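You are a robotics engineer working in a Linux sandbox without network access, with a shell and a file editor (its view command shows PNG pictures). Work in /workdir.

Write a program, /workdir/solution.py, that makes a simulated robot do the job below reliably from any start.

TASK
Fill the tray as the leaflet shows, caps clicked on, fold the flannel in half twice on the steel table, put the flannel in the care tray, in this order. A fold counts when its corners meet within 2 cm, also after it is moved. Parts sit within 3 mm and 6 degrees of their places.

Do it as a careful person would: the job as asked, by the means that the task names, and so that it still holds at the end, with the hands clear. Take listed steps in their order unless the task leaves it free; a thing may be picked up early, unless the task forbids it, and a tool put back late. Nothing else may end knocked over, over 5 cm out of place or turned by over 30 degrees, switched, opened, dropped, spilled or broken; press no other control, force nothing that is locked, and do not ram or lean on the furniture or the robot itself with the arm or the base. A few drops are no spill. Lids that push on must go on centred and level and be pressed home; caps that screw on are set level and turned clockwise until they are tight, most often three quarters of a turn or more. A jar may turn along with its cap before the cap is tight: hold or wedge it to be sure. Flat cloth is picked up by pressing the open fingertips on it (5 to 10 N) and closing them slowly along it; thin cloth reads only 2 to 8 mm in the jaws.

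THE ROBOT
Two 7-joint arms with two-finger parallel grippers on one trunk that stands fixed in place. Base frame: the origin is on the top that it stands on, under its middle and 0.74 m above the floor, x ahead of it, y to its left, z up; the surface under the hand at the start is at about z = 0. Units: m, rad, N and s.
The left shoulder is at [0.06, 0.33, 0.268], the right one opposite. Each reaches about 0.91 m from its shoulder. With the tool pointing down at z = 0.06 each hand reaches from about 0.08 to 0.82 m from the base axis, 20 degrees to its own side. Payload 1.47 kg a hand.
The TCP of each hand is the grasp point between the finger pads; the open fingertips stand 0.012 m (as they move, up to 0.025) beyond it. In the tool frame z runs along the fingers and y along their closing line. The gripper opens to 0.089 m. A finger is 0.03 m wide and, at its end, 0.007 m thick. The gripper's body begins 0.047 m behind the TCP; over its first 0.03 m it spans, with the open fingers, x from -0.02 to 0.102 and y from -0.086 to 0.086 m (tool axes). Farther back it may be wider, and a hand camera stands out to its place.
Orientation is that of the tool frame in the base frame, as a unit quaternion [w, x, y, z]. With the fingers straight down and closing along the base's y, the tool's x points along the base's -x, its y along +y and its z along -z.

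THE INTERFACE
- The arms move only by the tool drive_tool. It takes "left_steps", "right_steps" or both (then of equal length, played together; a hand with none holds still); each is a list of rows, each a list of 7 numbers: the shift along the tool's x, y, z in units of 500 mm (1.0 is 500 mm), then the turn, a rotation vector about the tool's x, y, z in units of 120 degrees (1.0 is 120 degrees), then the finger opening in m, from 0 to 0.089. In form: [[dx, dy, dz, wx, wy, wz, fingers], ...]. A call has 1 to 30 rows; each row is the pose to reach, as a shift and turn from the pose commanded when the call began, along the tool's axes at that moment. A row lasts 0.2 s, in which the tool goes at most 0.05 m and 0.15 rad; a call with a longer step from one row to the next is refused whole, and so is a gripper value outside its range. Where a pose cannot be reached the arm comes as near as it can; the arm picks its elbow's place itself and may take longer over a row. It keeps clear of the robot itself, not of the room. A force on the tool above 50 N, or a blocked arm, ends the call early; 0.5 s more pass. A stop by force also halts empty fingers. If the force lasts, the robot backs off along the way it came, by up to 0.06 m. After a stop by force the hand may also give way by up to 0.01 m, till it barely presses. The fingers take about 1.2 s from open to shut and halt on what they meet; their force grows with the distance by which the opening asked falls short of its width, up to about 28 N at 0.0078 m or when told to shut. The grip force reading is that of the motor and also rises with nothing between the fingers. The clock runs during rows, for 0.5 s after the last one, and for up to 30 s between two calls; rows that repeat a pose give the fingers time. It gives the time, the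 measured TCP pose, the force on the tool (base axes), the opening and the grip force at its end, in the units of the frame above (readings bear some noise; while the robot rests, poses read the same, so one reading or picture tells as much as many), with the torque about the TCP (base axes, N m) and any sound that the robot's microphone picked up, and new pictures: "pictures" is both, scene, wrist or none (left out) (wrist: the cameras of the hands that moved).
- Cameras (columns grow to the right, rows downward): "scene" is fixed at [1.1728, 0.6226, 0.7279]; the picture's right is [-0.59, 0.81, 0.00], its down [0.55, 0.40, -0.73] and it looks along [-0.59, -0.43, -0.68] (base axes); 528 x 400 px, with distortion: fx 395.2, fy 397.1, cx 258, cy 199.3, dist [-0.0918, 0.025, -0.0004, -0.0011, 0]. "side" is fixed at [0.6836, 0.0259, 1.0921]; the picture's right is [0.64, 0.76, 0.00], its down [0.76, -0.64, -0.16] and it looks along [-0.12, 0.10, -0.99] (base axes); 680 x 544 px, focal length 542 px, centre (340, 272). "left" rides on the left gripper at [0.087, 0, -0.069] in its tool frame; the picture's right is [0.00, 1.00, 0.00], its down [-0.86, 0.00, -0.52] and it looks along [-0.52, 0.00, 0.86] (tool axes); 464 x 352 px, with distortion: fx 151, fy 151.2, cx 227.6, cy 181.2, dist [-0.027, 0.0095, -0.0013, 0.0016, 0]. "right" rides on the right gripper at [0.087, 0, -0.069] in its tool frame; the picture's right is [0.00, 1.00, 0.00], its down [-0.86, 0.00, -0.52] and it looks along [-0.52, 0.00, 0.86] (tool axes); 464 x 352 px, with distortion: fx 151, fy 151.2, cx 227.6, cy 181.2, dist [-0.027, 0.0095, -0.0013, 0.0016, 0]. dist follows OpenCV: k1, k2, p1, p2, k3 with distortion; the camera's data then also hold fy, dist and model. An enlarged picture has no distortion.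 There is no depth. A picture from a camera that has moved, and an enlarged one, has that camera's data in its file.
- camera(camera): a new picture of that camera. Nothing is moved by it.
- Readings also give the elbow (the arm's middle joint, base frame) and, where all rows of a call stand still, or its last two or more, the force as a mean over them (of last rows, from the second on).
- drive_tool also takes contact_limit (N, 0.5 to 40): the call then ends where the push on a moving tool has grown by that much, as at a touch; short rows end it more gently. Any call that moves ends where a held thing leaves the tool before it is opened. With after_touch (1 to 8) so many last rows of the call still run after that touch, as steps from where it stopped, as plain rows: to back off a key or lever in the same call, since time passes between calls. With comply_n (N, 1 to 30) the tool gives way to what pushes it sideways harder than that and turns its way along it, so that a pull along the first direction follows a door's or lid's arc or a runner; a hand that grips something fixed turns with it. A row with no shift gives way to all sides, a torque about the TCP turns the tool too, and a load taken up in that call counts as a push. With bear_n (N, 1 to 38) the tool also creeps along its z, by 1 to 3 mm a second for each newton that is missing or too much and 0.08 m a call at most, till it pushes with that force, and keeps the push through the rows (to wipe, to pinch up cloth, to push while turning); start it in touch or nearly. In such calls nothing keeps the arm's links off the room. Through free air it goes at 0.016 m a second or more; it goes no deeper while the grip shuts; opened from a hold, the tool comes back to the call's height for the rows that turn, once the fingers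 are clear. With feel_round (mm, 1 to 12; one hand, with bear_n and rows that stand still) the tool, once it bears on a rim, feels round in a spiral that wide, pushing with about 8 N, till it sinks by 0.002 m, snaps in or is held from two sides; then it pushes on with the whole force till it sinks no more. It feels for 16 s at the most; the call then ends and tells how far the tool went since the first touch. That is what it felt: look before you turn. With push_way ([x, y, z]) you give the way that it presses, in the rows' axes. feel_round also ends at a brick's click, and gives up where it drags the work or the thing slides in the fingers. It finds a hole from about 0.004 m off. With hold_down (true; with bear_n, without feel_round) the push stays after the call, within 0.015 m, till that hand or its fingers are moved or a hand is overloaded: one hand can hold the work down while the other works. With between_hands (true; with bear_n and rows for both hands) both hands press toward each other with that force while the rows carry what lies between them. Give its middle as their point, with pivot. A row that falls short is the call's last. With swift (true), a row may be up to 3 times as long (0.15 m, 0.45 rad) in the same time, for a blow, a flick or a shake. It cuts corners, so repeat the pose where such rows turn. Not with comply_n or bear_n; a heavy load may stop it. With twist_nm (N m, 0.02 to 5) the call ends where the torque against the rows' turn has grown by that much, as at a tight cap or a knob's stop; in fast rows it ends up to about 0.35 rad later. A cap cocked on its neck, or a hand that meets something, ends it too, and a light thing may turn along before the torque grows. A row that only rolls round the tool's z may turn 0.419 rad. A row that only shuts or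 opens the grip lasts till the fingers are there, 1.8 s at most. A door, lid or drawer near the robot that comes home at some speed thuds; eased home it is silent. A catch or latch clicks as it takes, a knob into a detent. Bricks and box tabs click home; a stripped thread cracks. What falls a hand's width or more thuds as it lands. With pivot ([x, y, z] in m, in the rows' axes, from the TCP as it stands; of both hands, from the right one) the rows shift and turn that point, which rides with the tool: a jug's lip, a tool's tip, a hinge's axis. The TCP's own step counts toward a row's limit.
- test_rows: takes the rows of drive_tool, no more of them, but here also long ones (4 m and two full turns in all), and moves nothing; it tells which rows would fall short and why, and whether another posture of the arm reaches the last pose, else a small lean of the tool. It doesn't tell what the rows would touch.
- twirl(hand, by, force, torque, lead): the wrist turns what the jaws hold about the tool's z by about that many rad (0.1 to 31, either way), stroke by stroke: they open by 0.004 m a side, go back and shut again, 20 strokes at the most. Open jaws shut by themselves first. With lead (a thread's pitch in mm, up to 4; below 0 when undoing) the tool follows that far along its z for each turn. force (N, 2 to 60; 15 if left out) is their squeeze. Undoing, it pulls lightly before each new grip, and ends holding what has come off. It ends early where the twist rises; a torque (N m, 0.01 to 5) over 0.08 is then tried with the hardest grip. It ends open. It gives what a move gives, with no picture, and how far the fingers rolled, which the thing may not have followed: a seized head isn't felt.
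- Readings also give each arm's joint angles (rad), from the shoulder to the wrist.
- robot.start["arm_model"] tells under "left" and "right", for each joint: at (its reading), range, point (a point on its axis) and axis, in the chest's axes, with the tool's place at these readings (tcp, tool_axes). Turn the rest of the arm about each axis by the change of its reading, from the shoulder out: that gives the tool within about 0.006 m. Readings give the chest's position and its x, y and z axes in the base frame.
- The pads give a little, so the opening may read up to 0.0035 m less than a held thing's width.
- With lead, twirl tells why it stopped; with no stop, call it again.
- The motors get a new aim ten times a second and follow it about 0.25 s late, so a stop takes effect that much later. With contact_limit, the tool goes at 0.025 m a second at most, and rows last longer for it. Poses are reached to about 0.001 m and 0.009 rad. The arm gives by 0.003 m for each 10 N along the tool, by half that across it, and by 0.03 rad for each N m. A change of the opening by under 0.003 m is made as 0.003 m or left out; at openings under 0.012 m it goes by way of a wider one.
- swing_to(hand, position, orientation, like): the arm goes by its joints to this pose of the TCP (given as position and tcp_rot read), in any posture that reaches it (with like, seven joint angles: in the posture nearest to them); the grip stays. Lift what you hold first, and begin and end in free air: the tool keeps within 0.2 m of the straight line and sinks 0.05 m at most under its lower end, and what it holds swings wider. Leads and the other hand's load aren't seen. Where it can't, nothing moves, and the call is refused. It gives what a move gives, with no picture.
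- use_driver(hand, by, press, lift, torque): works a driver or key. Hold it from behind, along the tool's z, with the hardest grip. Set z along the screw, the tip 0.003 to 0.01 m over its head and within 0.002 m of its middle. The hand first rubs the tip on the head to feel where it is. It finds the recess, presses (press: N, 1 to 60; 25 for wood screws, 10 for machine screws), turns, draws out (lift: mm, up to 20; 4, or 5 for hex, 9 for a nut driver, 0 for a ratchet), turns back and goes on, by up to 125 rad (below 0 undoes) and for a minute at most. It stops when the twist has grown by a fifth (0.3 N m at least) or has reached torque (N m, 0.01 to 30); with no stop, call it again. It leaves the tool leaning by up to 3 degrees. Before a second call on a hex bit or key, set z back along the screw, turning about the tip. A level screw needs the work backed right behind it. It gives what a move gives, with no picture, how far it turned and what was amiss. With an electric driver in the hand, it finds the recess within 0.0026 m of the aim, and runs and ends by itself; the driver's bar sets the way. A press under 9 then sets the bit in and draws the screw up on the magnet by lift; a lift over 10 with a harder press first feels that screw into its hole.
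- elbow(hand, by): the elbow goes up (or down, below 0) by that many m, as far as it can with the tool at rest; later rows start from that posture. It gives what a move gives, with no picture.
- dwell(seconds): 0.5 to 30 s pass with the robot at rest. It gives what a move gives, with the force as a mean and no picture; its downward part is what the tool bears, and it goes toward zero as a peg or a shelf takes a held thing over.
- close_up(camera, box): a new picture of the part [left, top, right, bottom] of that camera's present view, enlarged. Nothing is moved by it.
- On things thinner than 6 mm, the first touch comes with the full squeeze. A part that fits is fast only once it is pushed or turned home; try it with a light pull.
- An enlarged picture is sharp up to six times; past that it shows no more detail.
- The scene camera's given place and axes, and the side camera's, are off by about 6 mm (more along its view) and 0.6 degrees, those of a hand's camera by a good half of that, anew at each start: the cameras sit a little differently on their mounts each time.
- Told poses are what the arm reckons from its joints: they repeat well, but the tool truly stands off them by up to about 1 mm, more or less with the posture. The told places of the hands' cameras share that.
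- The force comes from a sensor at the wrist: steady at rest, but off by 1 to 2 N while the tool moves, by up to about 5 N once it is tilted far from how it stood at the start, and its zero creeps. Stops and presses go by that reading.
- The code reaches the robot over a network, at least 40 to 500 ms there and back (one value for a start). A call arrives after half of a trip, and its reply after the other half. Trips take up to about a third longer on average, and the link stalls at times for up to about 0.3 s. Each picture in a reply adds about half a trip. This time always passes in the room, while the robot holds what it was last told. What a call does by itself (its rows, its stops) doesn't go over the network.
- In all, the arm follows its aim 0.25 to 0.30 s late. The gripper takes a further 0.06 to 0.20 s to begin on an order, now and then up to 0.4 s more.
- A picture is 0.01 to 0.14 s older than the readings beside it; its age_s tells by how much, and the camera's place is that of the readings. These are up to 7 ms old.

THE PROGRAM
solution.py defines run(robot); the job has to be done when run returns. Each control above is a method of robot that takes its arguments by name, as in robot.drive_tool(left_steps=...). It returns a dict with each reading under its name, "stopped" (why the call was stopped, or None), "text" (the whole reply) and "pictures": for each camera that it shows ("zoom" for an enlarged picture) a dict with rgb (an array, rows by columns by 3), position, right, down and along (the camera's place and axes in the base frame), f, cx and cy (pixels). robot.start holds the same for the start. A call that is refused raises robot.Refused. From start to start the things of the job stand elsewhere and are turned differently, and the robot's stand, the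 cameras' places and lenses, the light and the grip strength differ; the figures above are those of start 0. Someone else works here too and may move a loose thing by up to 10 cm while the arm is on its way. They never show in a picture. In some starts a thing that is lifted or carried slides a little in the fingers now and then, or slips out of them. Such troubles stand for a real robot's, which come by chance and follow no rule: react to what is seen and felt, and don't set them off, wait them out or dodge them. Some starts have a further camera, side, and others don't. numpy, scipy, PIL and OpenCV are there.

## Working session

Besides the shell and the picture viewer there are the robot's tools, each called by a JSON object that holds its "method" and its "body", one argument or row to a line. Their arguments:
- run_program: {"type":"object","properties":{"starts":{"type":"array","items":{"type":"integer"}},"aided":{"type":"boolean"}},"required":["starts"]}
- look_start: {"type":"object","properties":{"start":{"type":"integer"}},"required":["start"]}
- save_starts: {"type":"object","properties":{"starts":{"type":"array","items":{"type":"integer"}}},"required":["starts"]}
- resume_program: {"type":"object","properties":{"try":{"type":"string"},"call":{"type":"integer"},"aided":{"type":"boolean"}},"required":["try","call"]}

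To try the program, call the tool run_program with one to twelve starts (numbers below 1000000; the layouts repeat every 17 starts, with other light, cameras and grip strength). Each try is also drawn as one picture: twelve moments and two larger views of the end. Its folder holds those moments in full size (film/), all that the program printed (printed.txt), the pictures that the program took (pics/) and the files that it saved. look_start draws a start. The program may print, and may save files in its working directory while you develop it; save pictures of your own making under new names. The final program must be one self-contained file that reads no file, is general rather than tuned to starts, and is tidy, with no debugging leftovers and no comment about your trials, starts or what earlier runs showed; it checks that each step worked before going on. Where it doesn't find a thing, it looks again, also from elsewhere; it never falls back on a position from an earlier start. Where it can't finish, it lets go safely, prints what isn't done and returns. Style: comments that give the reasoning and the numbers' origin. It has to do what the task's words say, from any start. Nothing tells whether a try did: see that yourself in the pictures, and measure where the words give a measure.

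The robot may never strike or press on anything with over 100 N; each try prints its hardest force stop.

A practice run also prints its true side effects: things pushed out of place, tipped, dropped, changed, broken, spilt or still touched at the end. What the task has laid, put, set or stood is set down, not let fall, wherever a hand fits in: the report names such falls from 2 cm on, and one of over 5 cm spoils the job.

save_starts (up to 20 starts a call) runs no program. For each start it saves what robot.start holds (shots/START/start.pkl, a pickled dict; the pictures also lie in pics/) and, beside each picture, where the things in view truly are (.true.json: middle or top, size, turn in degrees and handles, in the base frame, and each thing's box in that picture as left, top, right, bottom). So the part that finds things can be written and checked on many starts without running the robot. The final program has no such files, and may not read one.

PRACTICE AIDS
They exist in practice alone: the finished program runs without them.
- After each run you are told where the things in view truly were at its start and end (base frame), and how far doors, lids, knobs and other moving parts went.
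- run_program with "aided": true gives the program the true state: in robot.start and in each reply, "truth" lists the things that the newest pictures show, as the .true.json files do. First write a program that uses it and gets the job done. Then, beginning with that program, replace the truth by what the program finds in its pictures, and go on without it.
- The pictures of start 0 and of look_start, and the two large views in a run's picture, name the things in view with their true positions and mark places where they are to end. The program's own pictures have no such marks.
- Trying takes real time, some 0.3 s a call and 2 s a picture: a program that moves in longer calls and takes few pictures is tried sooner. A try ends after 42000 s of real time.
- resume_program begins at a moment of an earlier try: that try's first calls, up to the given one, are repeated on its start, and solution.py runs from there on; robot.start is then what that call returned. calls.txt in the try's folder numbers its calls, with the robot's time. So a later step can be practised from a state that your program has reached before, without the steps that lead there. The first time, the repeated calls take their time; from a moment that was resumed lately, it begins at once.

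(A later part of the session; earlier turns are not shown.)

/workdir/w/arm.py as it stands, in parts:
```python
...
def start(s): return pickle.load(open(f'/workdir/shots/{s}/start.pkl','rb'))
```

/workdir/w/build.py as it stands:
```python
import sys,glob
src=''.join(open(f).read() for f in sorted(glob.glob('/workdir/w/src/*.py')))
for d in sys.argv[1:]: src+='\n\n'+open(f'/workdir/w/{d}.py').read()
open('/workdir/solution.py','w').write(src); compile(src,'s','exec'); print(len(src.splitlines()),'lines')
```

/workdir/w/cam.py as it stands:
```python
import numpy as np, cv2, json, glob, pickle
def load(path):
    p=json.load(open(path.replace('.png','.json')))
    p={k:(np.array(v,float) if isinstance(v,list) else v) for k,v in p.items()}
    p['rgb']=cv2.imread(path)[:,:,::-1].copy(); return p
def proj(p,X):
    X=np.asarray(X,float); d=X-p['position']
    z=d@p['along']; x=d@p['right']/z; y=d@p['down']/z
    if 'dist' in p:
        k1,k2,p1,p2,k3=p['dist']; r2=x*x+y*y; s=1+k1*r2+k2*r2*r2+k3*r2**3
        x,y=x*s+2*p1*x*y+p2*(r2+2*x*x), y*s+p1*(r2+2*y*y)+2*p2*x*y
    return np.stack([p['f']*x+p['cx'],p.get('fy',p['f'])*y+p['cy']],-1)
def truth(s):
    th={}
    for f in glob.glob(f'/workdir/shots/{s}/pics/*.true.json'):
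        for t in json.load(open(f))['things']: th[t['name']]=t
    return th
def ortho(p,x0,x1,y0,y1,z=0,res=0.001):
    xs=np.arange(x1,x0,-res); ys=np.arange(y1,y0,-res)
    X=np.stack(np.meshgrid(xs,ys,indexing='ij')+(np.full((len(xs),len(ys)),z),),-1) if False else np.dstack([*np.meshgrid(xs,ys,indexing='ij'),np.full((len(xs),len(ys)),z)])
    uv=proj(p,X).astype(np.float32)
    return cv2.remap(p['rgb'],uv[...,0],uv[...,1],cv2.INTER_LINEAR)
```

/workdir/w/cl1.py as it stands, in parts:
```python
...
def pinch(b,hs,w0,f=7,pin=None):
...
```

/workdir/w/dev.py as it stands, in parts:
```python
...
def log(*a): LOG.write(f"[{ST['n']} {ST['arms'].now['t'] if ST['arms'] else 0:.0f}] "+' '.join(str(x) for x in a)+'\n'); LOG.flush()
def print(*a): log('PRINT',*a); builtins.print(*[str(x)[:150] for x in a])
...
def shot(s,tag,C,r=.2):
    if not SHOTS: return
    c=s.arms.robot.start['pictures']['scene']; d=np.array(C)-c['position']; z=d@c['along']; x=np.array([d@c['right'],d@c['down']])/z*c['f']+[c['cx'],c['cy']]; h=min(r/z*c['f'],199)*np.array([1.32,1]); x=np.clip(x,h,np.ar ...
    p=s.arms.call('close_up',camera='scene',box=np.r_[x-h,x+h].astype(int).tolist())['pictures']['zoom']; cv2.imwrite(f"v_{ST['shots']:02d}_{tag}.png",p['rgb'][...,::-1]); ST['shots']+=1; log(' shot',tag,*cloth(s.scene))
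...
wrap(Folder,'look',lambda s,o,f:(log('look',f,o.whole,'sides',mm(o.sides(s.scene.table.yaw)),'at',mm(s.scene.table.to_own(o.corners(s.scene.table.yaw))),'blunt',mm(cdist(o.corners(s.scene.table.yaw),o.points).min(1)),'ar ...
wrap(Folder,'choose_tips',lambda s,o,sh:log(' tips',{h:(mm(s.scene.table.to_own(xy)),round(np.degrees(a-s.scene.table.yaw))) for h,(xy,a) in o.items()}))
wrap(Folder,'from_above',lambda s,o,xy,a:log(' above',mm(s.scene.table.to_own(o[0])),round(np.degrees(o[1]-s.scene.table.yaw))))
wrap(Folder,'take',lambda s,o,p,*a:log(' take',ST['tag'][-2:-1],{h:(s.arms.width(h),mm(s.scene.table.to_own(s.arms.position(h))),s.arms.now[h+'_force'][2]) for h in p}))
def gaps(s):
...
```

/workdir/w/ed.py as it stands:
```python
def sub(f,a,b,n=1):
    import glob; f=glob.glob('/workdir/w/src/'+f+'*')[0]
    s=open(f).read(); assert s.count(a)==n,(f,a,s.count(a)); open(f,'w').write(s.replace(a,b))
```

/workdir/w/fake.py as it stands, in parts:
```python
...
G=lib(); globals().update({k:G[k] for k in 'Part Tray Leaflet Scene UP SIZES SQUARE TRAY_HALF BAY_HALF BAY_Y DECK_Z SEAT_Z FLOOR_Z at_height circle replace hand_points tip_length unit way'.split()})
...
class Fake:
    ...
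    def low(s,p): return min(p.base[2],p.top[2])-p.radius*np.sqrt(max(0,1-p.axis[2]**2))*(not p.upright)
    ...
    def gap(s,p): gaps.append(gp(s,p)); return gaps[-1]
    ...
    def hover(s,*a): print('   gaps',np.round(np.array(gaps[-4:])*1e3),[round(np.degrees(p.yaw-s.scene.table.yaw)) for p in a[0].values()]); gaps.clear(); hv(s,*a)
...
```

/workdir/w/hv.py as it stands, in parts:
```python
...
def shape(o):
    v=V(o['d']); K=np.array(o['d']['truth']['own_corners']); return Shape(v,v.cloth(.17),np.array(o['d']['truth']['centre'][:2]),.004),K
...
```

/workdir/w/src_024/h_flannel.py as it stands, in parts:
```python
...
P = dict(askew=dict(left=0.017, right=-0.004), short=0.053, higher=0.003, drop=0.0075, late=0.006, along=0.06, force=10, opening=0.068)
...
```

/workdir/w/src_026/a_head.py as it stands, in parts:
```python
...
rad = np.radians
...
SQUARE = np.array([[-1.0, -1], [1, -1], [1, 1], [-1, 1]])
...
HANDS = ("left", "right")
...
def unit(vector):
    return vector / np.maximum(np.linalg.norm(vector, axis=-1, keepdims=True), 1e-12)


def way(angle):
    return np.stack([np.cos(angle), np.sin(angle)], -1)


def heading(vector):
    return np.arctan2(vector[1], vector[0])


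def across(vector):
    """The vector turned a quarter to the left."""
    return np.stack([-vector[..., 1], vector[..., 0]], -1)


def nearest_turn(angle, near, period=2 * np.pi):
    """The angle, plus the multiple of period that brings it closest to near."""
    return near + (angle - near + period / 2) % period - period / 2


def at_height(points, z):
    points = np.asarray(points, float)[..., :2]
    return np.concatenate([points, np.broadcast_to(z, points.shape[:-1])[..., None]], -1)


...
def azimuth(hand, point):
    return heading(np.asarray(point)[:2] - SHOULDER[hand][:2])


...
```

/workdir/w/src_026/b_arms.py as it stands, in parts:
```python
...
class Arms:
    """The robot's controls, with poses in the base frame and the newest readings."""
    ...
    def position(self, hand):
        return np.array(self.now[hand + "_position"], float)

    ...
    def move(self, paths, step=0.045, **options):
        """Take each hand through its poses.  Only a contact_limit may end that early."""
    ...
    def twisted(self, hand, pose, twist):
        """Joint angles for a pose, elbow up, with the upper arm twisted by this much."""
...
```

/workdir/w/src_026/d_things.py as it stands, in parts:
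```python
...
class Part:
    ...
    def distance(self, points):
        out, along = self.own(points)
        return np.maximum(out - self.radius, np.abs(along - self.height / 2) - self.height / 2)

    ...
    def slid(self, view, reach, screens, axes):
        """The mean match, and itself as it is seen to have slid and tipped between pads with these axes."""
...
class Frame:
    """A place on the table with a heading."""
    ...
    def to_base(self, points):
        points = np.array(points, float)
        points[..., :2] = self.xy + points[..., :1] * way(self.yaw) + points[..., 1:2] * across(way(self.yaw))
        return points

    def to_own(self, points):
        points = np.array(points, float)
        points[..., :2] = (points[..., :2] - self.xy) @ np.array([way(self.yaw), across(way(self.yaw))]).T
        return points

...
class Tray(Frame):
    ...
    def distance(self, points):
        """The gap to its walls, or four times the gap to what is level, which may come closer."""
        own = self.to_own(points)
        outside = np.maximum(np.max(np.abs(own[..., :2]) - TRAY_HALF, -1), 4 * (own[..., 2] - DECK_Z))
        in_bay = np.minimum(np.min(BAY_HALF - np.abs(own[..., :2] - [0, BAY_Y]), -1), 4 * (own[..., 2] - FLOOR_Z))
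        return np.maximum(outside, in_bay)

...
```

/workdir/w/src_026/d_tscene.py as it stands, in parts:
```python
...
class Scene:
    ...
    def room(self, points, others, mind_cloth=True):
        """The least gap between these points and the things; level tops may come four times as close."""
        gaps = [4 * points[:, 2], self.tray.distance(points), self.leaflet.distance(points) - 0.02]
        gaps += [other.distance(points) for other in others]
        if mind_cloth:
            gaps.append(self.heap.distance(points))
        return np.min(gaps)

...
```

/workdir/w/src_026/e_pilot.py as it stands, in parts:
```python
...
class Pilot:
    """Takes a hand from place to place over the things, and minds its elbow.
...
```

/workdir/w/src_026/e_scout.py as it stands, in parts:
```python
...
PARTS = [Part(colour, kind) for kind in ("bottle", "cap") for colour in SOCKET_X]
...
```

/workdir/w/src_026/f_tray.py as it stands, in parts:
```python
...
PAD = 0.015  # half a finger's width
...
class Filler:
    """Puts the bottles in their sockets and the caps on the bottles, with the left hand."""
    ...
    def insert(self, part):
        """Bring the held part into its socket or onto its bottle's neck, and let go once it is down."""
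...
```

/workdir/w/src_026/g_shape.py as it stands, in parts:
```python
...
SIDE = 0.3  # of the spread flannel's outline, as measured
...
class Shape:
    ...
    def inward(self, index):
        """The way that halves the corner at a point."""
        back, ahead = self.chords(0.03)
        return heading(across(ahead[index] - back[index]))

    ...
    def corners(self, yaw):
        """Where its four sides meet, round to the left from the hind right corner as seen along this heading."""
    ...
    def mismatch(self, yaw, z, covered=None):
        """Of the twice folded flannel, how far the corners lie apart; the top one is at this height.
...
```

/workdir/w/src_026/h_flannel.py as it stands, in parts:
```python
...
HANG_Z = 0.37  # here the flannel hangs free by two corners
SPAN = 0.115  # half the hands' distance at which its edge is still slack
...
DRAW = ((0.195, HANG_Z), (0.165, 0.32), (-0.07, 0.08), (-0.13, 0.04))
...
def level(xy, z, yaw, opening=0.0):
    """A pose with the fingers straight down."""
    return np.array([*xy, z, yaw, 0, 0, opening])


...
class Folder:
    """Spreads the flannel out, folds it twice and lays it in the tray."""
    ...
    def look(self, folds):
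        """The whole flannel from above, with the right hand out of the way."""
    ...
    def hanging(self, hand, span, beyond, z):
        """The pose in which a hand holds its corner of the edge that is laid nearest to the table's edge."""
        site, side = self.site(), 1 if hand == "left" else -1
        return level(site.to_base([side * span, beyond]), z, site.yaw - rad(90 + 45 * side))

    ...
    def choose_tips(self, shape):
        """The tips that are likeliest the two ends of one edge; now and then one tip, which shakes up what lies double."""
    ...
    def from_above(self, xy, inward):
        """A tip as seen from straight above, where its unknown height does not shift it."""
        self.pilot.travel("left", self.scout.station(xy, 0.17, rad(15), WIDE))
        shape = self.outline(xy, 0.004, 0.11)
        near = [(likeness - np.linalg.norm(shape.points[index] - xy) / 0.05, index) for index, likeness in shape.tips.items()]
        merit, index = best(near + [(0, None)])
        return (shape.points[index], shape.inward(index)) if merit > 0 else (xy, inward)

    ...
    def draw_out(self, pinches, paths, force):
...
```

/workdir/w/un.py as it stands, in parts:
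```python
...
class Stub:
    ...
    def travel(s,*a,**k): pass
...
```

View /tmp/a.png

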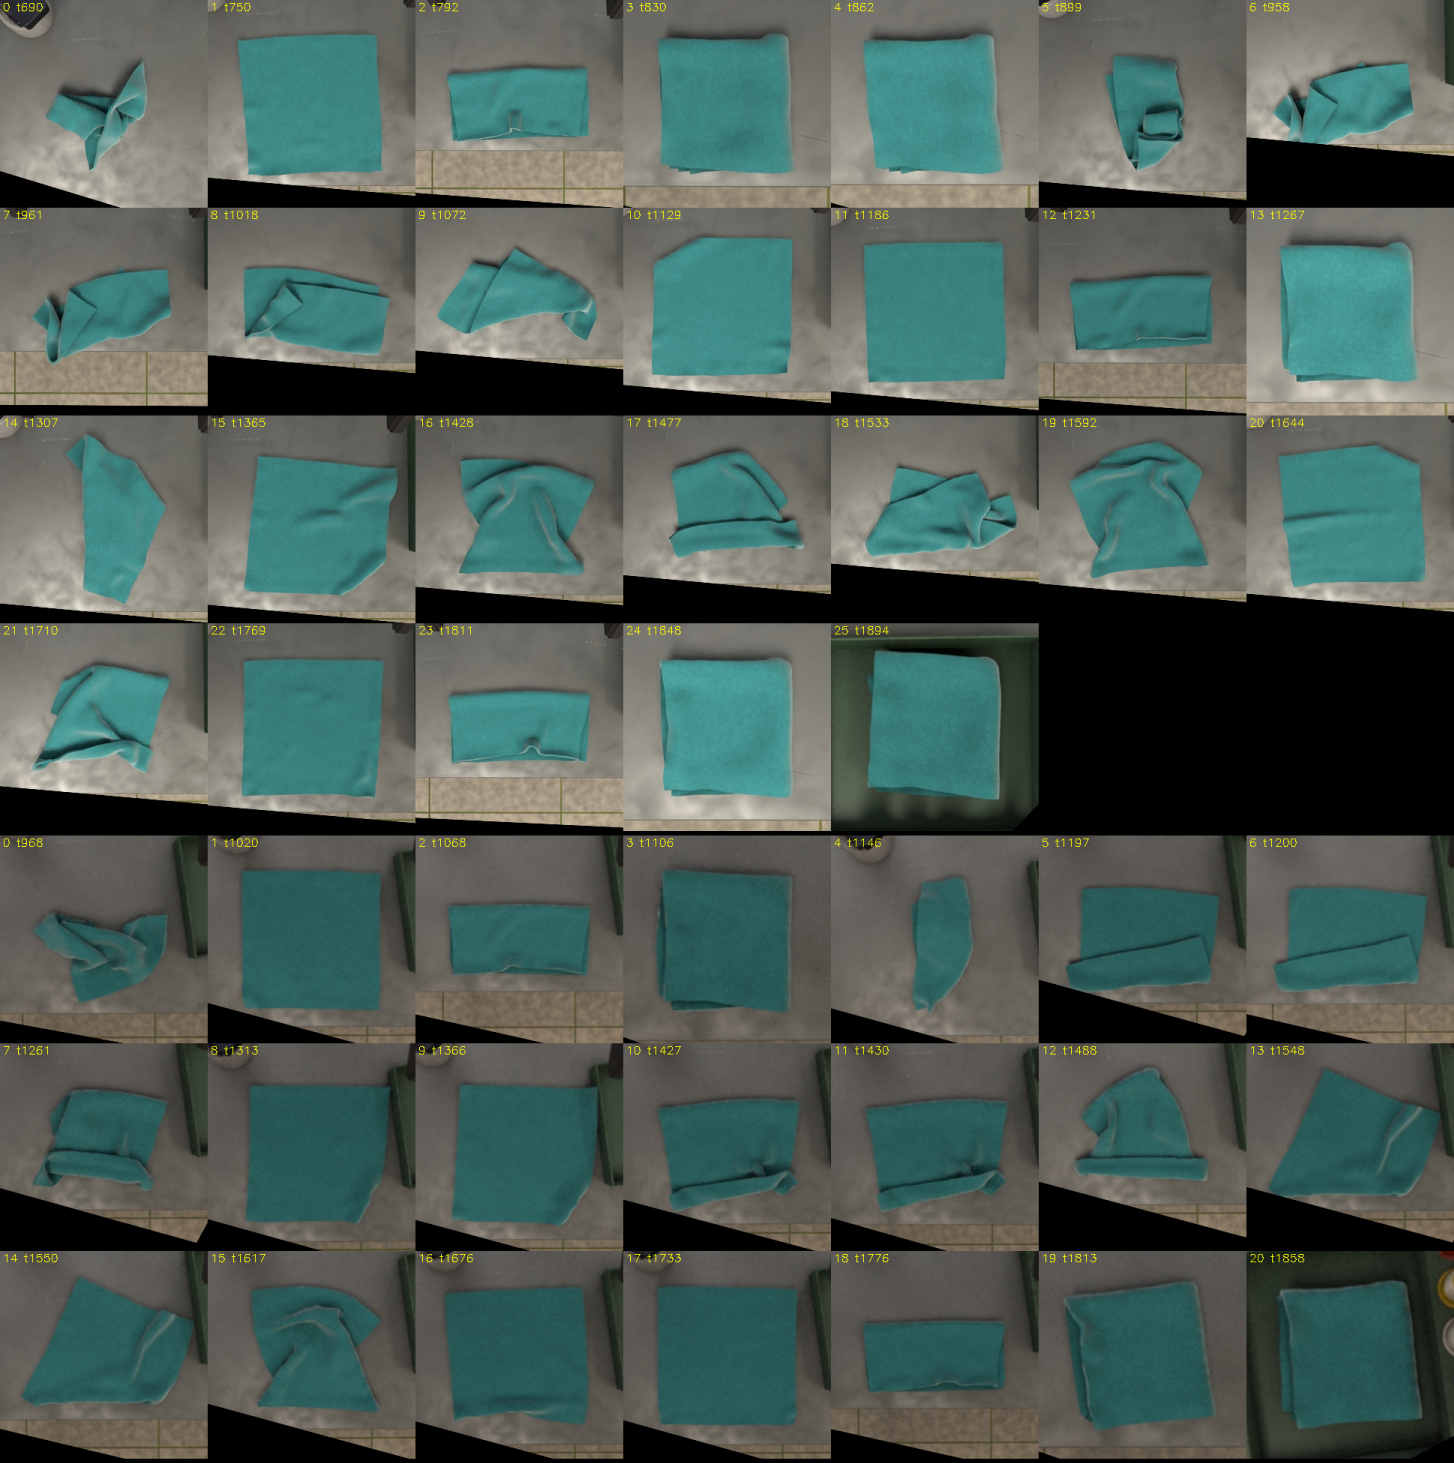

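```bash
cd /workdir/w
cat xk.py; cat x7.py; sed -n 1,25p x5.py; cat dryx.py; cat ac2.py
```

```text
XK={699: 792.2, 709: 880.6, 712: 846.5999999999999, 716: 795.1, 726: 890.4000000000001, 729: 819.0, 733: 869.3, 743: 898.6, 746: 780.9000000000001, 750: 803.7, 760: 614.4, 763: 895.9000000000001}
CAP=450; MEET=.04
def xkey(robot): f=robot.start['pictures']['scene']['f']+1e3*robot.start['left_position'][0]; return list(XK).index(min(XK,key=lambda s:abs(XK[s]-f)))
VARS=dict(A=.056,B=.072)
def xmove(f,sh,name):
    a,b,op,drop,force=.046,VARS[name],.062,.012,20; log('MOVE',name)
    c=sh.corners(f.scene.table.yaw); out=unit(c[0]+c[3]-c[1]-c[2]); aside=across(out); z=.014
    drawn=-way(f.scene.table.yaw); M=f.site().to_base([-.06,-.06]); end=M+(.075-a)*drawn+(.075-b)*across(drawn)
    def plan(corner):
        spot=corner-a*out-b*aside; p=Pinch(spot,nearest_turn(heading(aside),azimuth('left',spot)),op,-out,drop)
        l=Pinch(end,nearest_turn(heading(across(drawn)),p.yaw),.064,-drawn,.008,LOOSE)
        path=[level(spot-bk*out,h,p.yaw) for bk,h in ((.025,.075),(.07,.175),(.1,.24))]+[level(end-bk*drawn,min(h-FLOOR_Z,.24),l.yaw) for bk,h in DRAPE]+[l.holding(z)]
        return p,path,l
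    p,path,l=plan(c[0]); g=f.gap({'left':[p.low(),*path,l.pose(z)]})
    if g<-.003: log('no room',g); return
    f.hover({'left':p},{'left':path})
    with suppress(Trouble): p,path,l=plan(f.corner(c[0],out,aside))
    f.take({'left':p},{'left':path},force,.004); f.arms.move({'left':path[1:4]},.025); shot(f,'hang',f.arms.position('left')-[0,0,.07],.13); f.arms.move({'left':path[4:]},.025); f.lay({'left':l},z); f.xy=M
def setup(robot):
    i=xkey(robot); P.update([dict(drop=.0075,force=10),dict(drop=.007,force=20)][i//3%2]); log('VAR',i,P)
    Filler.fill=lambda s:None; Folder.peel=lambda *a:1/0; _stow=Folder.stow; _ps=Folder.plan_stow
    def ps(f,*a):
        f.scene.placed=list(PARTS)
        try: return _ps(f,*a)
        finally: f.scene.placed=[]
    def stow(f,sh):
        for n in ['AB','BA'][i//6%2]:
            if f.arms.now['t']>CAP-100 or sh.sides(f.scene.table.yaw).max()>.18: break
            xmove(f,sh,n); sh=f.look(2)
        log('MOVE','S'); log('stow ->',_stow(f,sh)); sh=f.look(2); log('stowed',f.is_stowed(sh))
        raise RuntimeError('end')
    Folder.stow=stow; Folder.plan_stow=ps
CAP=480; MEET=.04
def xkey(robot): f=robot.start['pictures']['scene']['f']+1e3*robot.start['left_position'][0]; return list(XK).index(min(XK,key=lambda s:abs(XK[s]-f)))
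# turn, in from end, in from side, opening, drop, force
VARS=dict(A=(0,.048,.045,.062,.013,14),B=(0,.048,.045,.062,.011,10),C=(0,.038,.035,.052,.013,14),D=(90,.045,.048,.062,.012,12),E=(45,.035,.035,.062,.012,12),F=(0,.048,.045,.062,.011,20))
def xmove(f,sh,name):
    turn,a,b,op,drop,force=VARS[name]; log('MOVE',name)
    c=sh.corners(f.scene.table.yaw); out=unit(c[0]+c[3]-c[1]-c[2]); aside=across(out); z=.014
    o2=-way(f.scene.table.yaw); M=f.site().to_base([-.06,-.06]); end=M+(.075-a)*o2+(.075-b)*across(o2); drawn=way(heading(o2)+rad(turn)); up=way(heading(out)+rad(turn))
    k=((.15-a)*np.cos(rad(turn))+(.15-b)*np.sin(rad(turn)))/.098
    def plan(corner):
        spot=corner-a*out-b*aside; p=Pinch(spot,nearest_turn(heading(across(up)),azimuth('left',spot)),op,-up,drop)
        l=Pinch(end,nearest_turn(heading(across(drawn)),p.yaw),.064,-drawn,.008,LOOSE)
        path=[level(spot-bk*k*up,.03+(h-.03)*k,p.yaw) for bk,h in ((.025,.075),(.07,.175))]+[level(end-bk*k*drawn,.03+(h-FLOOR_Z-.03)*k,l.yaw) for bk,h in ((.12,.185),*DRAPE[1:])]+[l.holding(z)]
        return p,path,l
    p,path,l=plan(c[0]); g=f.gap({'left':[p.low(),*path,l.pose(z)]})
    if g<-.003: log('no room',g); return
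    f.hover({'left':p},{'left':path})
    with suppress(Trouble): p,path,l=plan(f.corner(c[0],out,aside))
    f.take({'left':p},{'left':path},force,.004); f.arms.move({'left':path[1:3]},.025); shot(f,'hang',f.arms.position('left')-[0,0,.07],.13); f.arms.move({'left':path[3:]},.025); f.lay({'left':l},z); f.xy=M
def setup(robot):
    i=xkey(robot); P.update(askew=dict(left=[.014,.018][i//3%2],right=-.004),drop=[.005,.007][i//6%2]); log('VAR',i,P)
    Filler.fill=lambda s:None; Folder.peel=lambda *a:1/0
    def stow(f,sh):
        names=ORDER[i%len(ORDER)]
        for n in names:
import sys,os,json,pickle; sys.path.insert(0,'/workdir/w'); os.makedirs('/tmp/dry',exist_ok=True); os.chdir('/tmp/dry')
import dat,numpy as np
g={'__name__':'__main__'}; exec(compile(open('/workdir/solution.py').read(),'sol','exec'),g); dat.lib=lambda *a:g
import fake
from cam import truth
k=int(sys.argv[1]); r=fake.Fake(k,0,0); r.start['truth']=list(truth(k).values()); g['SHOTS']=False; fake.CLOTH.append(1); fake.cloth(r,0)
g['run'](r); print(r.now['t'])
from d11 import *
import os
from multiprocessing import Pool
def job(a):
    run,s=a; out=[]; D=L(s,run); fs=sorted(glob.glob(f'/workdir/runs/{run}_start{s}/state_*.pkl'))
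    if not fs: return out
    S=pickle.load(open(fs[0],'rb')); sc=Scene(); sc.table=Frame(*S['table']); sc.tray=ttray(D[8]); sc.find_cloth([V(d) for d in D[:9]])
    class Ey:
        def close(s,*a): return s.v
    f=Folder(None,Ey(),sc,None,None); cov=None; last=None; cs=[]
    for d in D:
        t=d['truth'].get('flannel')
        if not t: continue
        k=np.array(t['own_corners']); spread=cdist(k[:,:2],k[:,:2]).max(); sc.tray=ttray(d)
        if d['tag'].endswith('second_fold/corner'):
            ko=sc.table.to_own(k); low=k[np.argmin(ko[:,0]+3*ko[:,2])]; f.eyes.v=V(d)
            if last=='C':
                ah=-way(sc.table.yaw)
                try: cov=f.corner(low[:2]+.008*ah*(-1)**len(cs),ah,across(ah)); cs.append(np.round(((cov-low[:2])@np.array([ah,across(ah)]).T)*1e3).astype(int).tolist())
                except Trouble: cs.append('T')
            last='C'; continue
        if d['tag'].endswith('look') and spread<.08:
            f.eyes.v=V(d); c=np.array(t['centre'][:2]); tray=bool(sc.ground(c))
            try:
                sh=f.outline(c,.014,.17); o=unit(k[:,:2].mean(0)-c); f.yaw=nearest_turn(sc.tray.yaw,heading(o)+np.pi*.75,np.pi/2)
                f.covered=cov if last=='C' else None
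                ok=f.is_stowed(sh) if tray else f.is_ready(sh,2); y=f.yaw if tray else sc.table.yaw
                out.append((run,s,'tray' if tray else 'f2' if last=='C' else 'move',round(spread*1e3),bool(ok),round(sh.mismatch(y,STACK_Z+.004*tray,f.covered)*1e3),np.round(sh.sides(y)*1e3).astype(int).tolist(),round(cdist(sh.corners(y),sh.points).min(1).max()*1e3),cs if last=='C' else '',np.round((sh.corners(y)[0]-f.covered)@np.array([ah,across(ah)]).T*1e3).astype(int).tolist() if last=='C' else ''))
            except Trouble as e: out.append((run,s,'err',round(spread*1e3),False,0,[],0,''))
            cs=[]
        last=d['tag']
    return out
if __name__=='__main__':
    jobs=[(f.split('/')[-1][:3],f.split('start')[1]) for r in sys.argv[1:] for f in sorted(glob.glob(f'/workdir/runs/{r}_start*'))]
    R=sum(Pool(2).map(job,jobs),[]); pickle.dump(R,open('/tmp/ac2.pkl','wb'))
    for kind in('f2','tray'):
        print(kind,'good',sum(r[2]==kind and r[3]<=20 for r in R),'bad',sum(r[2]==kind and r[3]>20 for r in R))
        for r in R:
            if r[2]==kind and (r[3]<=20)!=r[4]: print(' ',r)
    C=np.array([c for r in R if r[2]=='f2' for c in r[8] if c!='T']); print(len(C),np.percentile(C,[0,5,50,95,100],axis=0).T)
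```

```bash
cd /workdir/w; cat > /tmp/e.py <<'E'
import sys; sys.path.insert(0,'/workdir/w')
from ed import sub
sub('h_', '''    def hanging(self, hand, span, beyond, z):
        """The pose in which a hand holds its corner of the edge that is laid nearest to the table's edge."""
        site, side = self.site(), 1 if hand == "left" else -1
        return level(site.to_base([side * span, beyond]), z, site.yaw - rad(90 + 45 * side))

    def plan_lift(self, tips, opening=0.06):
        """Pinches for these tips (place and inward heading, by hand) and paths that hang the flannel up, or None."""
        ends = {hand: self.hanging(hand, SPAN * (len(tips) - 1), 0.15, HANG_Z) for hand in tips}
''','''    def hanging(self, hand, sense, span, beyond=0.15, z=HANG_Z):
        """The pose in which a hand holds its corner; sense is 1 to draw it toward the table's edge, -1 away from it."""
        site, side = self.site(), 1 if hand == "left" else -1
        # The flannel is drawn 1 cm past the site's middle, which is made up for when that is toward the mast.
        return level(site.to_base([side * span, sense * (beyond + 0.01) - 0.01]), z, site.yaw - rad(45) * (1 + sense + side))

    def plan_lift(self, tips, sense=1, opening=0.06):
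        """Pinches for these tips (place and inward heading, by hand), paths that hang the flannel up and the sense; or None."""
        span = SPAN * (len(tips) - 1)
        ends = {hand: self.hanging(hand, sense, span) for hand in tips}
''')
sub('h_', '''                yaw = nearest_turn(inward + side * rad(90 + skew), end[3] - turn, np.pi * len(tips))
''','''                # A corner that is twisted against the other one would roll the edge between them over.
                twist = self.scene.table.yaw + sense * rad(90 + 45 * side) - inward - side * rad(skew)
                yaw = end[3] - nearest_turn(twist, turn, np.pi * len(tips))
''')
sub('h_', "[np.linalg.norm(spoke), SPAN * (len(tips) - 1)]),", "[np.linalg.norm(spoke), span]),")
sub('h_', '''            swept = [pinch.spot + np.outer(span(opening / 2, 0.002), across(way(pinch.yaw))) for pinch in pinches.values()]
            if (self.scene.tray.distance(at_height(swept, 0.02)).min() > 0.005
                    and self.gap({hand: [pinches[hand].low(), *paths[hand]] for hand in tips}) > 0):
                return pinches, paths
''','''            swept = [pinch.spot + np.outer(span(opening / 2, 0.002), across(way(pinch.yaw))) for pinch in pinches.values()]
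            if (self.scene.tray.distance(at_height(swept, 0.02)).min() > 0.005
                    and self.gap({hand: [pinches[hand].low(), *paths[hand], *self.drawing(hand, sense, apart)] for hand in tips}) > 0):
                return pinches, paths, sense
''')
sub('h_', '''        span = SPAN * (len(tips) - 1)
        ends = {hand: self.hanging(hand, sense, span) for hand in tips}
''','''        half = SPAN * (len(tips) - 1)
        ends = {hand: self.hanging(hand, sense, half) for hand in tips}
''')
sub('h_', "[np.linalg.norm(spoke), span]),", "[np.linalg.norm(spoke), half]),")
sub('h_', "*self.drawing(hand, sense, apart)]", "*self.drawing(hand, sense, half)]")
sub('h_', '''    def hanging(self, hand, sense, span, beyond=0.15, z=HANG_Z):''','''    def hanging(self, hand, sense, half, beyond=0.15, z=HANG_Z):''')
sub('h_', '''level(site.to_base([side * span, sense * (beyond + 0.01) - 0.01]), z, site.yaw - rad(45) * (1 + sense + side))
''','''level(site.to_base([side * half, sense * (beyond + 0.01) - 0.01]), z, site.yaw - rad(45) * (1 + sense + side))

    def drawing(self, hand, sense, half):
        return [self.hanging(hand, sense, half, *point) for point in DRAW]
''')
sub('h_', '''        """The tips that are likeliest the two ends of one edge; now and then one tip, which shakes up what lies double."""
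        options = [(likeness - 1.5, {hand: index}) for index, likeness in shape.tips.items() for hand in HANDS]
''','''        """The tips that are likeliest the two ends of one edge, and the sense in which to draw them.

        Now and then it is one tip, which shakes up what lies double.
        """
        options = [(likeness - 1.5, {hand: index}, 1) for index, likeness in shape.tips.items() for hand in HANDS]
''')
sub('h_', '''                # Taken from the far side, the flannel is turned over, and its corners may be left twisted.
                options += [(likeness, {"right": first, "left": second}), (likeness - 0.2, {"right": second, "left": first})]
''','''                # Either way, the same face stays up.  Toward the table's edge there is more room.
                options += [(likeness, {"right": first, "left": second}, 1), (likeness - 0.05, {"right": second, "left": first}, -1)]
''')
sub('h_', '''        for _, choice in sorted(options, key=merit, reverse=True):
            tips = {hand: (shape.points[index], shape.inward(index)) for hand, index in choice.items()}
            if self.plan_lift(tips):
                self.tried.append(shape.points[list(choice.values())])
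                return tips
''','''        for _, choice, sense in sorted(options, key=merit, reverse=True):
            tips = {hand: (shape.points[index], shape.inward(index)) for hand, index in choice.items()}
            if self.plan_lift(tips, sense):
                self.tried.append(shape.points[list(choice.values())])
                return tips, sense
''')
sub('h_', '''        tips = self.choose_tips(shape)
        plan = self.plan_lift({hand: self.from_above(*tip) for hand, tip in tips.items()}) or self.plan_lift(tips)
        self.draw_out(*plan, 7)
        # If it has not opened, the same edge would only bring the same again.
        self.tried = [self.site().to_base(SQUARE[:2] * SIDE / 2)]
''','''        tips, sense = self.choose_tips(shape)
        plan = self.plan_lift({hand: self.from_above(*tip) for hand, tip in tips.items()}, sense) or self.plan_lift(tips, sense)
        self.draw_out(*plan, 7)
        # If it has not opened, the same edge would only bring the same again.
        self.tried = [self.site().to_base(SQUARE[:2] * [1, sense] * SIDE / 2)]
''')
sub('h_', "inward)}, 0.04 + 0.005 * misses)", "inward)}, opening=0.04 + 0.005 * misses)")
sub('h_', '''    def draw_out(self, pinches, paths, force):
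        arms, span = self.arms, 0.0
        self.hover(pinches, {hand: path + [self.hanging(hand, SPAN, *DRAW[-1])] for hand, path in paths.items()})
''','''    def draw_out(self, pinches, paths, sense, force):
        arms, half = self.arms, 0.0
        self.hover(pinches, {hand: path + self.drawing(hand, sense, SPAN)[-1:] for hand, path in paths.items()})
''')
sub('h_', '''            arms.move({hand: [self.hanging(hand, SPAN + 0.02, 0.15, HANG_Z)] for hand in pinches}, 0.005, contact_limit=2)
            span = np.linalg.norm(arms.position("left") - arms.position("right")) / 2 - 0.003
        self.draw(list(pinches), span)

    def draw(self, hands, span):
''','''            arms.move({hand: [self.hanging(hand, sense, SPAN + 0.02)] for hand in pinches}, 0.005, contact_limit=2)
            half = np.linalg.norm(arms.position("left") - arms.position("right")) / 2 - 0.003
        self.draw(list(pinches), sense, half)

    def draw(self, hands, sense, half):
''')
sub('h_', "self.arms.move({hand: [self.hanging(hand, span, *point) for point in DRAW] for hand in hands}, 0.035)", "self.arms.move({hand: self.drawing(hand, sense, half) for hand in hands}, 0.035)")
sub('h_', "return self.draw([hand], 0.0)", "return self.draw([hand], 1, 0.0)")
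sub('h_', "end - 0.051 * ahead - 0.072 * aside", "end - 0.052 * ahead - 0.0705 * aside")
E
python3 /tmp/e.py; python3 build.py; cat > ml.py <<'E'
"which edges of a flannel lying at the site can be lifted, per layout"
import sys; sys.path.insert(0,'/workdir/w')
from fake import *
globals().update({k:v for k,v in G.items() if not k.startswith('__')})
np.set_printoptions(precision=0,suppress=True)
for k in range(17):
    r=Fake(k,0,0); sc=r.w; sc.table=Frame(r.edge*way(rad(135)),rad(45)); sc.placed=list(PARTS); a=Arms(r); f=Folder(a,None,sc,Pilot(a,sc),None); S=f.site()
    C=S.to_base(SQUARE*.148+[0,-.013]); I=S.yaw+rad(np.array([45,135,-135,-45])); out=[]
    for e,name in enumerate(('near','left','far','right')):
        i,j=e,(e+1)%4
        for sense,(R,L) in ((1,(i,j)),(-1,(j,i))):
            p=f.plan_lift({'right':(C[R],I[R]),'left':(C[L],I[L])},sense)
            if p: out.append(f"{name}{sense:+d} "+str([round(np.degrees(nearest_turn(p[0][h].yaw-I[c],0,np.pi)%np.pi-np.pi/2)) for h,c in(('right',R),('left',L))]))
    g=lambda s,h:round(1e3*f.gap({x:f.drawing(x,s,h) for x in HANDS}))
    print(k,'mast v',round(-r.edge,2),'site u',sc.table.to_own(S.xy)[0].round(3),'draw gaps',g(1,SPAN),g(-1,SPAN),g(-1,.125),*out)
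E
python3 ml.py
```

```text
2137 lines
0 mast v 0.43 site u 0.24 draw gaps 54 -1000 -1000 near+1 [0, 0] left+1 [0, 0]
1 mast v 0.43 site u 0.24 draw gaps 54 -1000 -1000 near+1 [0, 0] left+1 [0, 0]
2 mast v 0.43 site u 0.162 draw gaps 36 -1000 -1000 near+1 [0, 0] left+1 [-20, 20]
3 mast v 0.43 site u 0.24 draw gaps 54 -1000 -1000 near+1 [0, 0] left+1 [0, 0]
4 mast v 0.48 site u 0.24 draw gaps 53 -1000 -1000 near+1 [0, 0] left+1 [0, 0]
5 mast v 0.43 site u 0.24 draw gaps 54 -1000 -1000 near+1 [0, 0] left+1 [0, 0]
6 mast v 0.48 site u 0.24 draw gaps 53 -1000 -1000 near+1 [0, 0] left+1 [0, 0]
7 mast v 0.43 site u 0.24 draw gaps 54 -1000 -1000 near+1 [0, 0] left+1 [0, 0]
8 mast v 0.43 site u 0.24 draw gaps 54 -1000 -1000 near+1 [0, 0] left+1 [0, 0]
9 mast v 0.38 site u 0.24 draw gaps 52 20 11 near+1 [0, 0] left+1 [0, 0] far-1 [-20, 20]
10 mast v 0.38 site u 0.24 draw gaps 52 20 11 near+1 [0, 0] left+1 [0, 0] far-1 [-20, 20]
11 mast v 0.43 site u 0.24 draw gaps 54 -1000 -1000 near+1 [0, 0] left+1 [0, 0]
12 mast v 0.43 site u 0.24 draw gaps 54 -1000 -1000 near+1 [0, 0] left+1 [0, 0]
13 mast v 0.48 site u 0.182 draw gaps 54 -1000 -1000 near+1 [0, 0] left+1 [0, 0]
14 mast v 0.48 site u 0.24 draw gaps 53 -1000 -1000 near+1 [0, 0] left+1 [0, 0]
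15 mast v 0.43 site u 0.185 draw gaps 48 -1000 -1000 near+1 [0, 0] left+1 [0, 0]
16 mast v 0.43 site u 0.24 draw gaps 54 -1000 -1000 near+1 [0, 0] left+1 [0, 0]
```

```bash
cd /workdir/w; cat > /tmp/e.py <<'E'
import sys; sys.path.insert(0,'/workdir/w')
from ed import sub
sub('h_', '''        # The flannel is drawn 1 cm past the site's middle, which is made up for when that is toward the mast.
        return level(site.to_base([side * half, sense * (beyond + 0.01) - 0.01]), z, site.yaw - rad(45) * (1 + sense + side))
''','''        # The flannel is drawn 1 cm past the site's middle; toward the mast, that is made up for.
        pose = level(site.to_base([side * half, sense * (beyond + 0.005) - 0.005]), z, site.yaw - rad(45) * (1 + sense + side))
        if hand == "left" and sense < 0:
            # High over the table's edge, it only reaches with its fingers leaning outward.
            pose[4] = np.interp(z, [0.08, HANG_Z], [0, rad(30)])
        return pose
''')
E
python3 /tmp/e.py; python3 ml.py
```

```text
0 mast v 0.43 site u 0.24 draw gaps 54 37 30 near+1 [0, 0] left+1 [0, 0] far-1 [0, 0]
1 mast v 0.43 site u 0.24 draw gaps 54 37 30 near+1 [0, 0] left+1 [0, 0] far-1 [0, 0]
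2 mast v 0.43 site u 0.162 draw gaps 36 -2 -3 near+1 [0, 0] left+1 [-20, 20]
3 mast v 0.43 site u 0.24 draw gaps 54 37 30 near+1 [0, 0] left+1 [0, 0] far-1 [0, 0]
4 mast v 0.48 site u 0.24 draw gaps 53 23 23 near+1 [0, 0] left+1 [0, 0] far-1 [0, 0] right-1 [0, 0]
5 mast v 0.43 site u 0.24 draw gaps 54 37 30 near+1 [0, 0] left+1 [0, 0] far-1 [0, 0]
6 mast v 0.48 site u 0.24 draw gaps 53 23 23 near+1 [0, 0] left+1 [0, 0] far-1 [0, 0] right-1 [0, 0]
7 mast v 0.43 site u 0.24 draw gaps 54 37 30 near+1 [0, 0] left+1 [0, 0] far-1 [0, 0]
8 mast v 0.43 site u 0.24 draw gaps 54 37 30 near+1 [0, 0] left+1 [0, 0] far-1 [0, 0]
9 mast v 0.38 site u 0.24 draw gaps 52 17 8 near+1 [0, 0] left+1 [0, 0] far-1 [-20, 20]
10 mast v 0.38 site u 0.24 draw gaps 52 17 8 near+1 [0, 0] left+1 [0, 0] far-1 [-20, 20]
11 mast v 0.43 site u 0.24 draw gaps 54 37 30 near+1 [0, 0] left+1 [0, 0] far-1 [0, 0]
12 mast v 0.43 site u 0.24 draw gaps 54 37 30 near+1 [0, 0] left+1 [0, 0] far-1 [0, 0]
13 mast v 0.48 site u 0.182 draw gaps 54 35 26 near+1 [0, 0] left+1 [0, 0] far-1 [0, 0]
14 mast v 0.48 site u 0.24 draw gaps 53 23 23 near+1 [0, 0] left+1 [0, 0] far-1 [0, 0] right-1 [0, 0]
15 mast v 0.43 site u 0.185 draw gaps 48 5 1 near+1 [0, 0] left+1 [0, 0] far-1 [0, 0]
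16 mast v 0.43 site u 0.24 draw gaps 54 37 30 near+1 [0, 0] left+1 [0, 0] far-1 [0, 0]
```

```bash
cd /workdir/w; python3 - <<'E'
s=open('dev.py').read()
s=s.replace("for h,(xy,a) in o.items()}))\nwrap(Folder,'from_above'","for h,(xy,a) in o[0].items()},'sense',o[1]))\nwrap(Folder,'from_above'")
open('dev.py','w').write(s)
E
cat > x8.py <<'E'
CAP=650
def xkey(robot): f=robot.start['pictures']['scene']['f']+1e3*robot.start['left_position'][0]; return list(XK).index(min(XK,key=lambda s:abs(XK[s]-f)))
def jog(f,sh,depth,name):
    a=f.arms; c=sh.corners(f.scene.table.yaw); out=unit(c[0]+c[3]-c[1]-c[2]); aside=across(out)
    near=sh.points[np.linalg.norm(sh.points-c[0],axis=1)<.04]; k=(near@out).max()*out+(near@aside).max()*aside
    for d,e in ((aside,out),(out,aside)):
        yaw=nearest_turn(heading(d),azimuth('left',k),np.pi); P=lambda x,z:level(k+(x+PAD)*d-.013*e,z,yaw,.006)
        g=f.gap({'left':[P(.006,.027),P(-depth,.027)]})
        if g<-.003: log('no room',g); continue
        log('MOVE',name+('s' if d is aside else 'o'))
        f.pilot.travel('left',P(.006,.035),.09); a.move({'left':[P(.006,.02)]},.003,contact_limit=3); z=a.position('left')[2]+.0012
        a.move({'left':[P(.006,z),P(-depth,z),P(-depth,z),P(.006,z)]},.004); a.move({'left':[P(.006,.09)]},.03)
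        shot(f,'jog',[*k,0],.12); log(' RES',name,gaps(f),'z',round(z,4))
def setup(robot):
    i=xkey(robot); off=np.array([(10,-10),(-10,10),(12,0),(0,12),(0,-12),(-12,0)][i%6])/1e3; log('VAR',i,off)
    Filler.fill=lambda s:None; X=dict(first=True,mirror=i%3>0); _stow=Folder.stow; _ps=Folder.plan_stow; _arc=Folder.arc; _rdy=Folder.is_ready; _ff=Folder.first_fold; _st=Folder.is_stowed
    def ps(f,*a):
        f.scene.placed=list(PARTS)
        try: return _ps(f,*a)
        finally: f.scene.placed=[]
    def arc(f,p,l,z,*a):
        if X['first'] and z>.02: ah=-l.inward; l.spot=l.spot+off[0]*ah+off[1]*across(ah)
        return _arc(f,p,l,z,*a)
    def ready(f,sh,n):
        if n==0 and X['mirror'] and _rdy(f,sh,0):
            X['mirror']=False; c=sh.corners(f.scene.table.yaw); f.tried=[c[[0,1]],c[[1,2]],c[[0,3]]]; return False
        return sh.area<.35*.09 if n==2 and X['first'] else _rdy(f,sh,n)
    def stow(f,sh):
        if X['first']:
            jog(f,sh,.011,'J1'); sh=f.look(2); jog(f,sh,.018,'J2'); sh=f.look(2)
        log('MOVE','S'); return _stow(f,sh)
    def stowed(f,sh):
        log('stowed',_st(f,sh)); first,X['first']=X['first'],False
        return not first
    Folder.stow=stow; Folder.plan_stow=ps; Folder.arc=arc; Folder.is_ready=ready; Folder.is_stowed=stowed
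E
python3 build.py dev xk x8; (timeout 500 python3 dryx.py 709 2>&1 | tail -22 | cut -c1-170); grep -c . /tmp/dry/log.txt; grep -E "tips|MOVE|no room" /tmp/dry/log.txt | cut -c1-150 | head -20
```

```text
2275 lines
   gaps [24.] [-90]
second_fold True 221 [0.24 0.21] [ 1.   0.4  0.1  1.8 -0.   0.9  0.3] [ 0.2 -0.7 -0.7  2.3 -0.5  1.5 -0.6]
   touched table
   touched table
   touched table
   touched table
   gaps [22.  7. 14. -8.] [-90]
   stow yaws [-90. -90.]
stow True 312 [0.24 0.21] [-0.3 -0.   0.4  2.5 -0.1  0.6 -0.6] [ 0.2 -0.7 -0.7  2.3 -0.5  1.5 -0.6]
   gaps [ 7. 14. -8.  8.] [-46]
peel None 339 [0.24 0.21] [ 0.1  0.6  0.9  1.9 -0.5  1.  -0.4] [ 0.2 -0.7 -0.7  2.3 -0.5  1.5 -0.6]
   gaps [24. 24.] [44, -44]
spread None 381 [0.24 0.21] [ 1.   0.5 -0.5  1.8  0.3  0.9 -1.1] [ 0.9 -0.4 -0.4  2.8 -0.2  0.7  0.7]
   gaps [24.] [0, 0]
first_fold True 416 [0.24 0.21] [ 0.8  0.5 -0.1  1.7  0.1  0.9  1.4] [ 1.1 -0.3 -0.7  2.6 -0.3  0.7 -0.2]
   gaps [24.] [-90]
second_fold True 451 [0.24 0.21] [ 1.2  0.4 -0.1  1.9  0.1  0.9  0.3] [ 0.6 -1.  -0.9  2.2 -0.7  1.7 -0.4]
   gaps [22.  7. 14. -8.] [-90]
   stow yaws [-90. -90.]
stow True 488 [0.24 0.21] [ 0.5 -0.  -0.4  2.5 -0.2  0.6 -0.5] [ 0.6 -1.  -0.9  2.2 -0.7  1.7 -0.4]
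Done: the tray is filled and the folded flannel lies in it.
492.90000000000026
89
[43 68]  tips {'right': ([237, 58], 110), 'left': ([281, 301], -119)} sense 1
[63 113]  tips {'right': ([88, 336], -44), 'left': ([392, 335], -136)} sense -1
[118 225] MOVE J1s
[122 234] MOVE J1o
[129 250] MOVE J2s
[133 260] MOVE J2o
[140 277] MOVE S
[171 344]  tips {'right': ([340, 33], 134), 'left': ([341, 336], -136)} sense 1
[226 455] MOVE S
```

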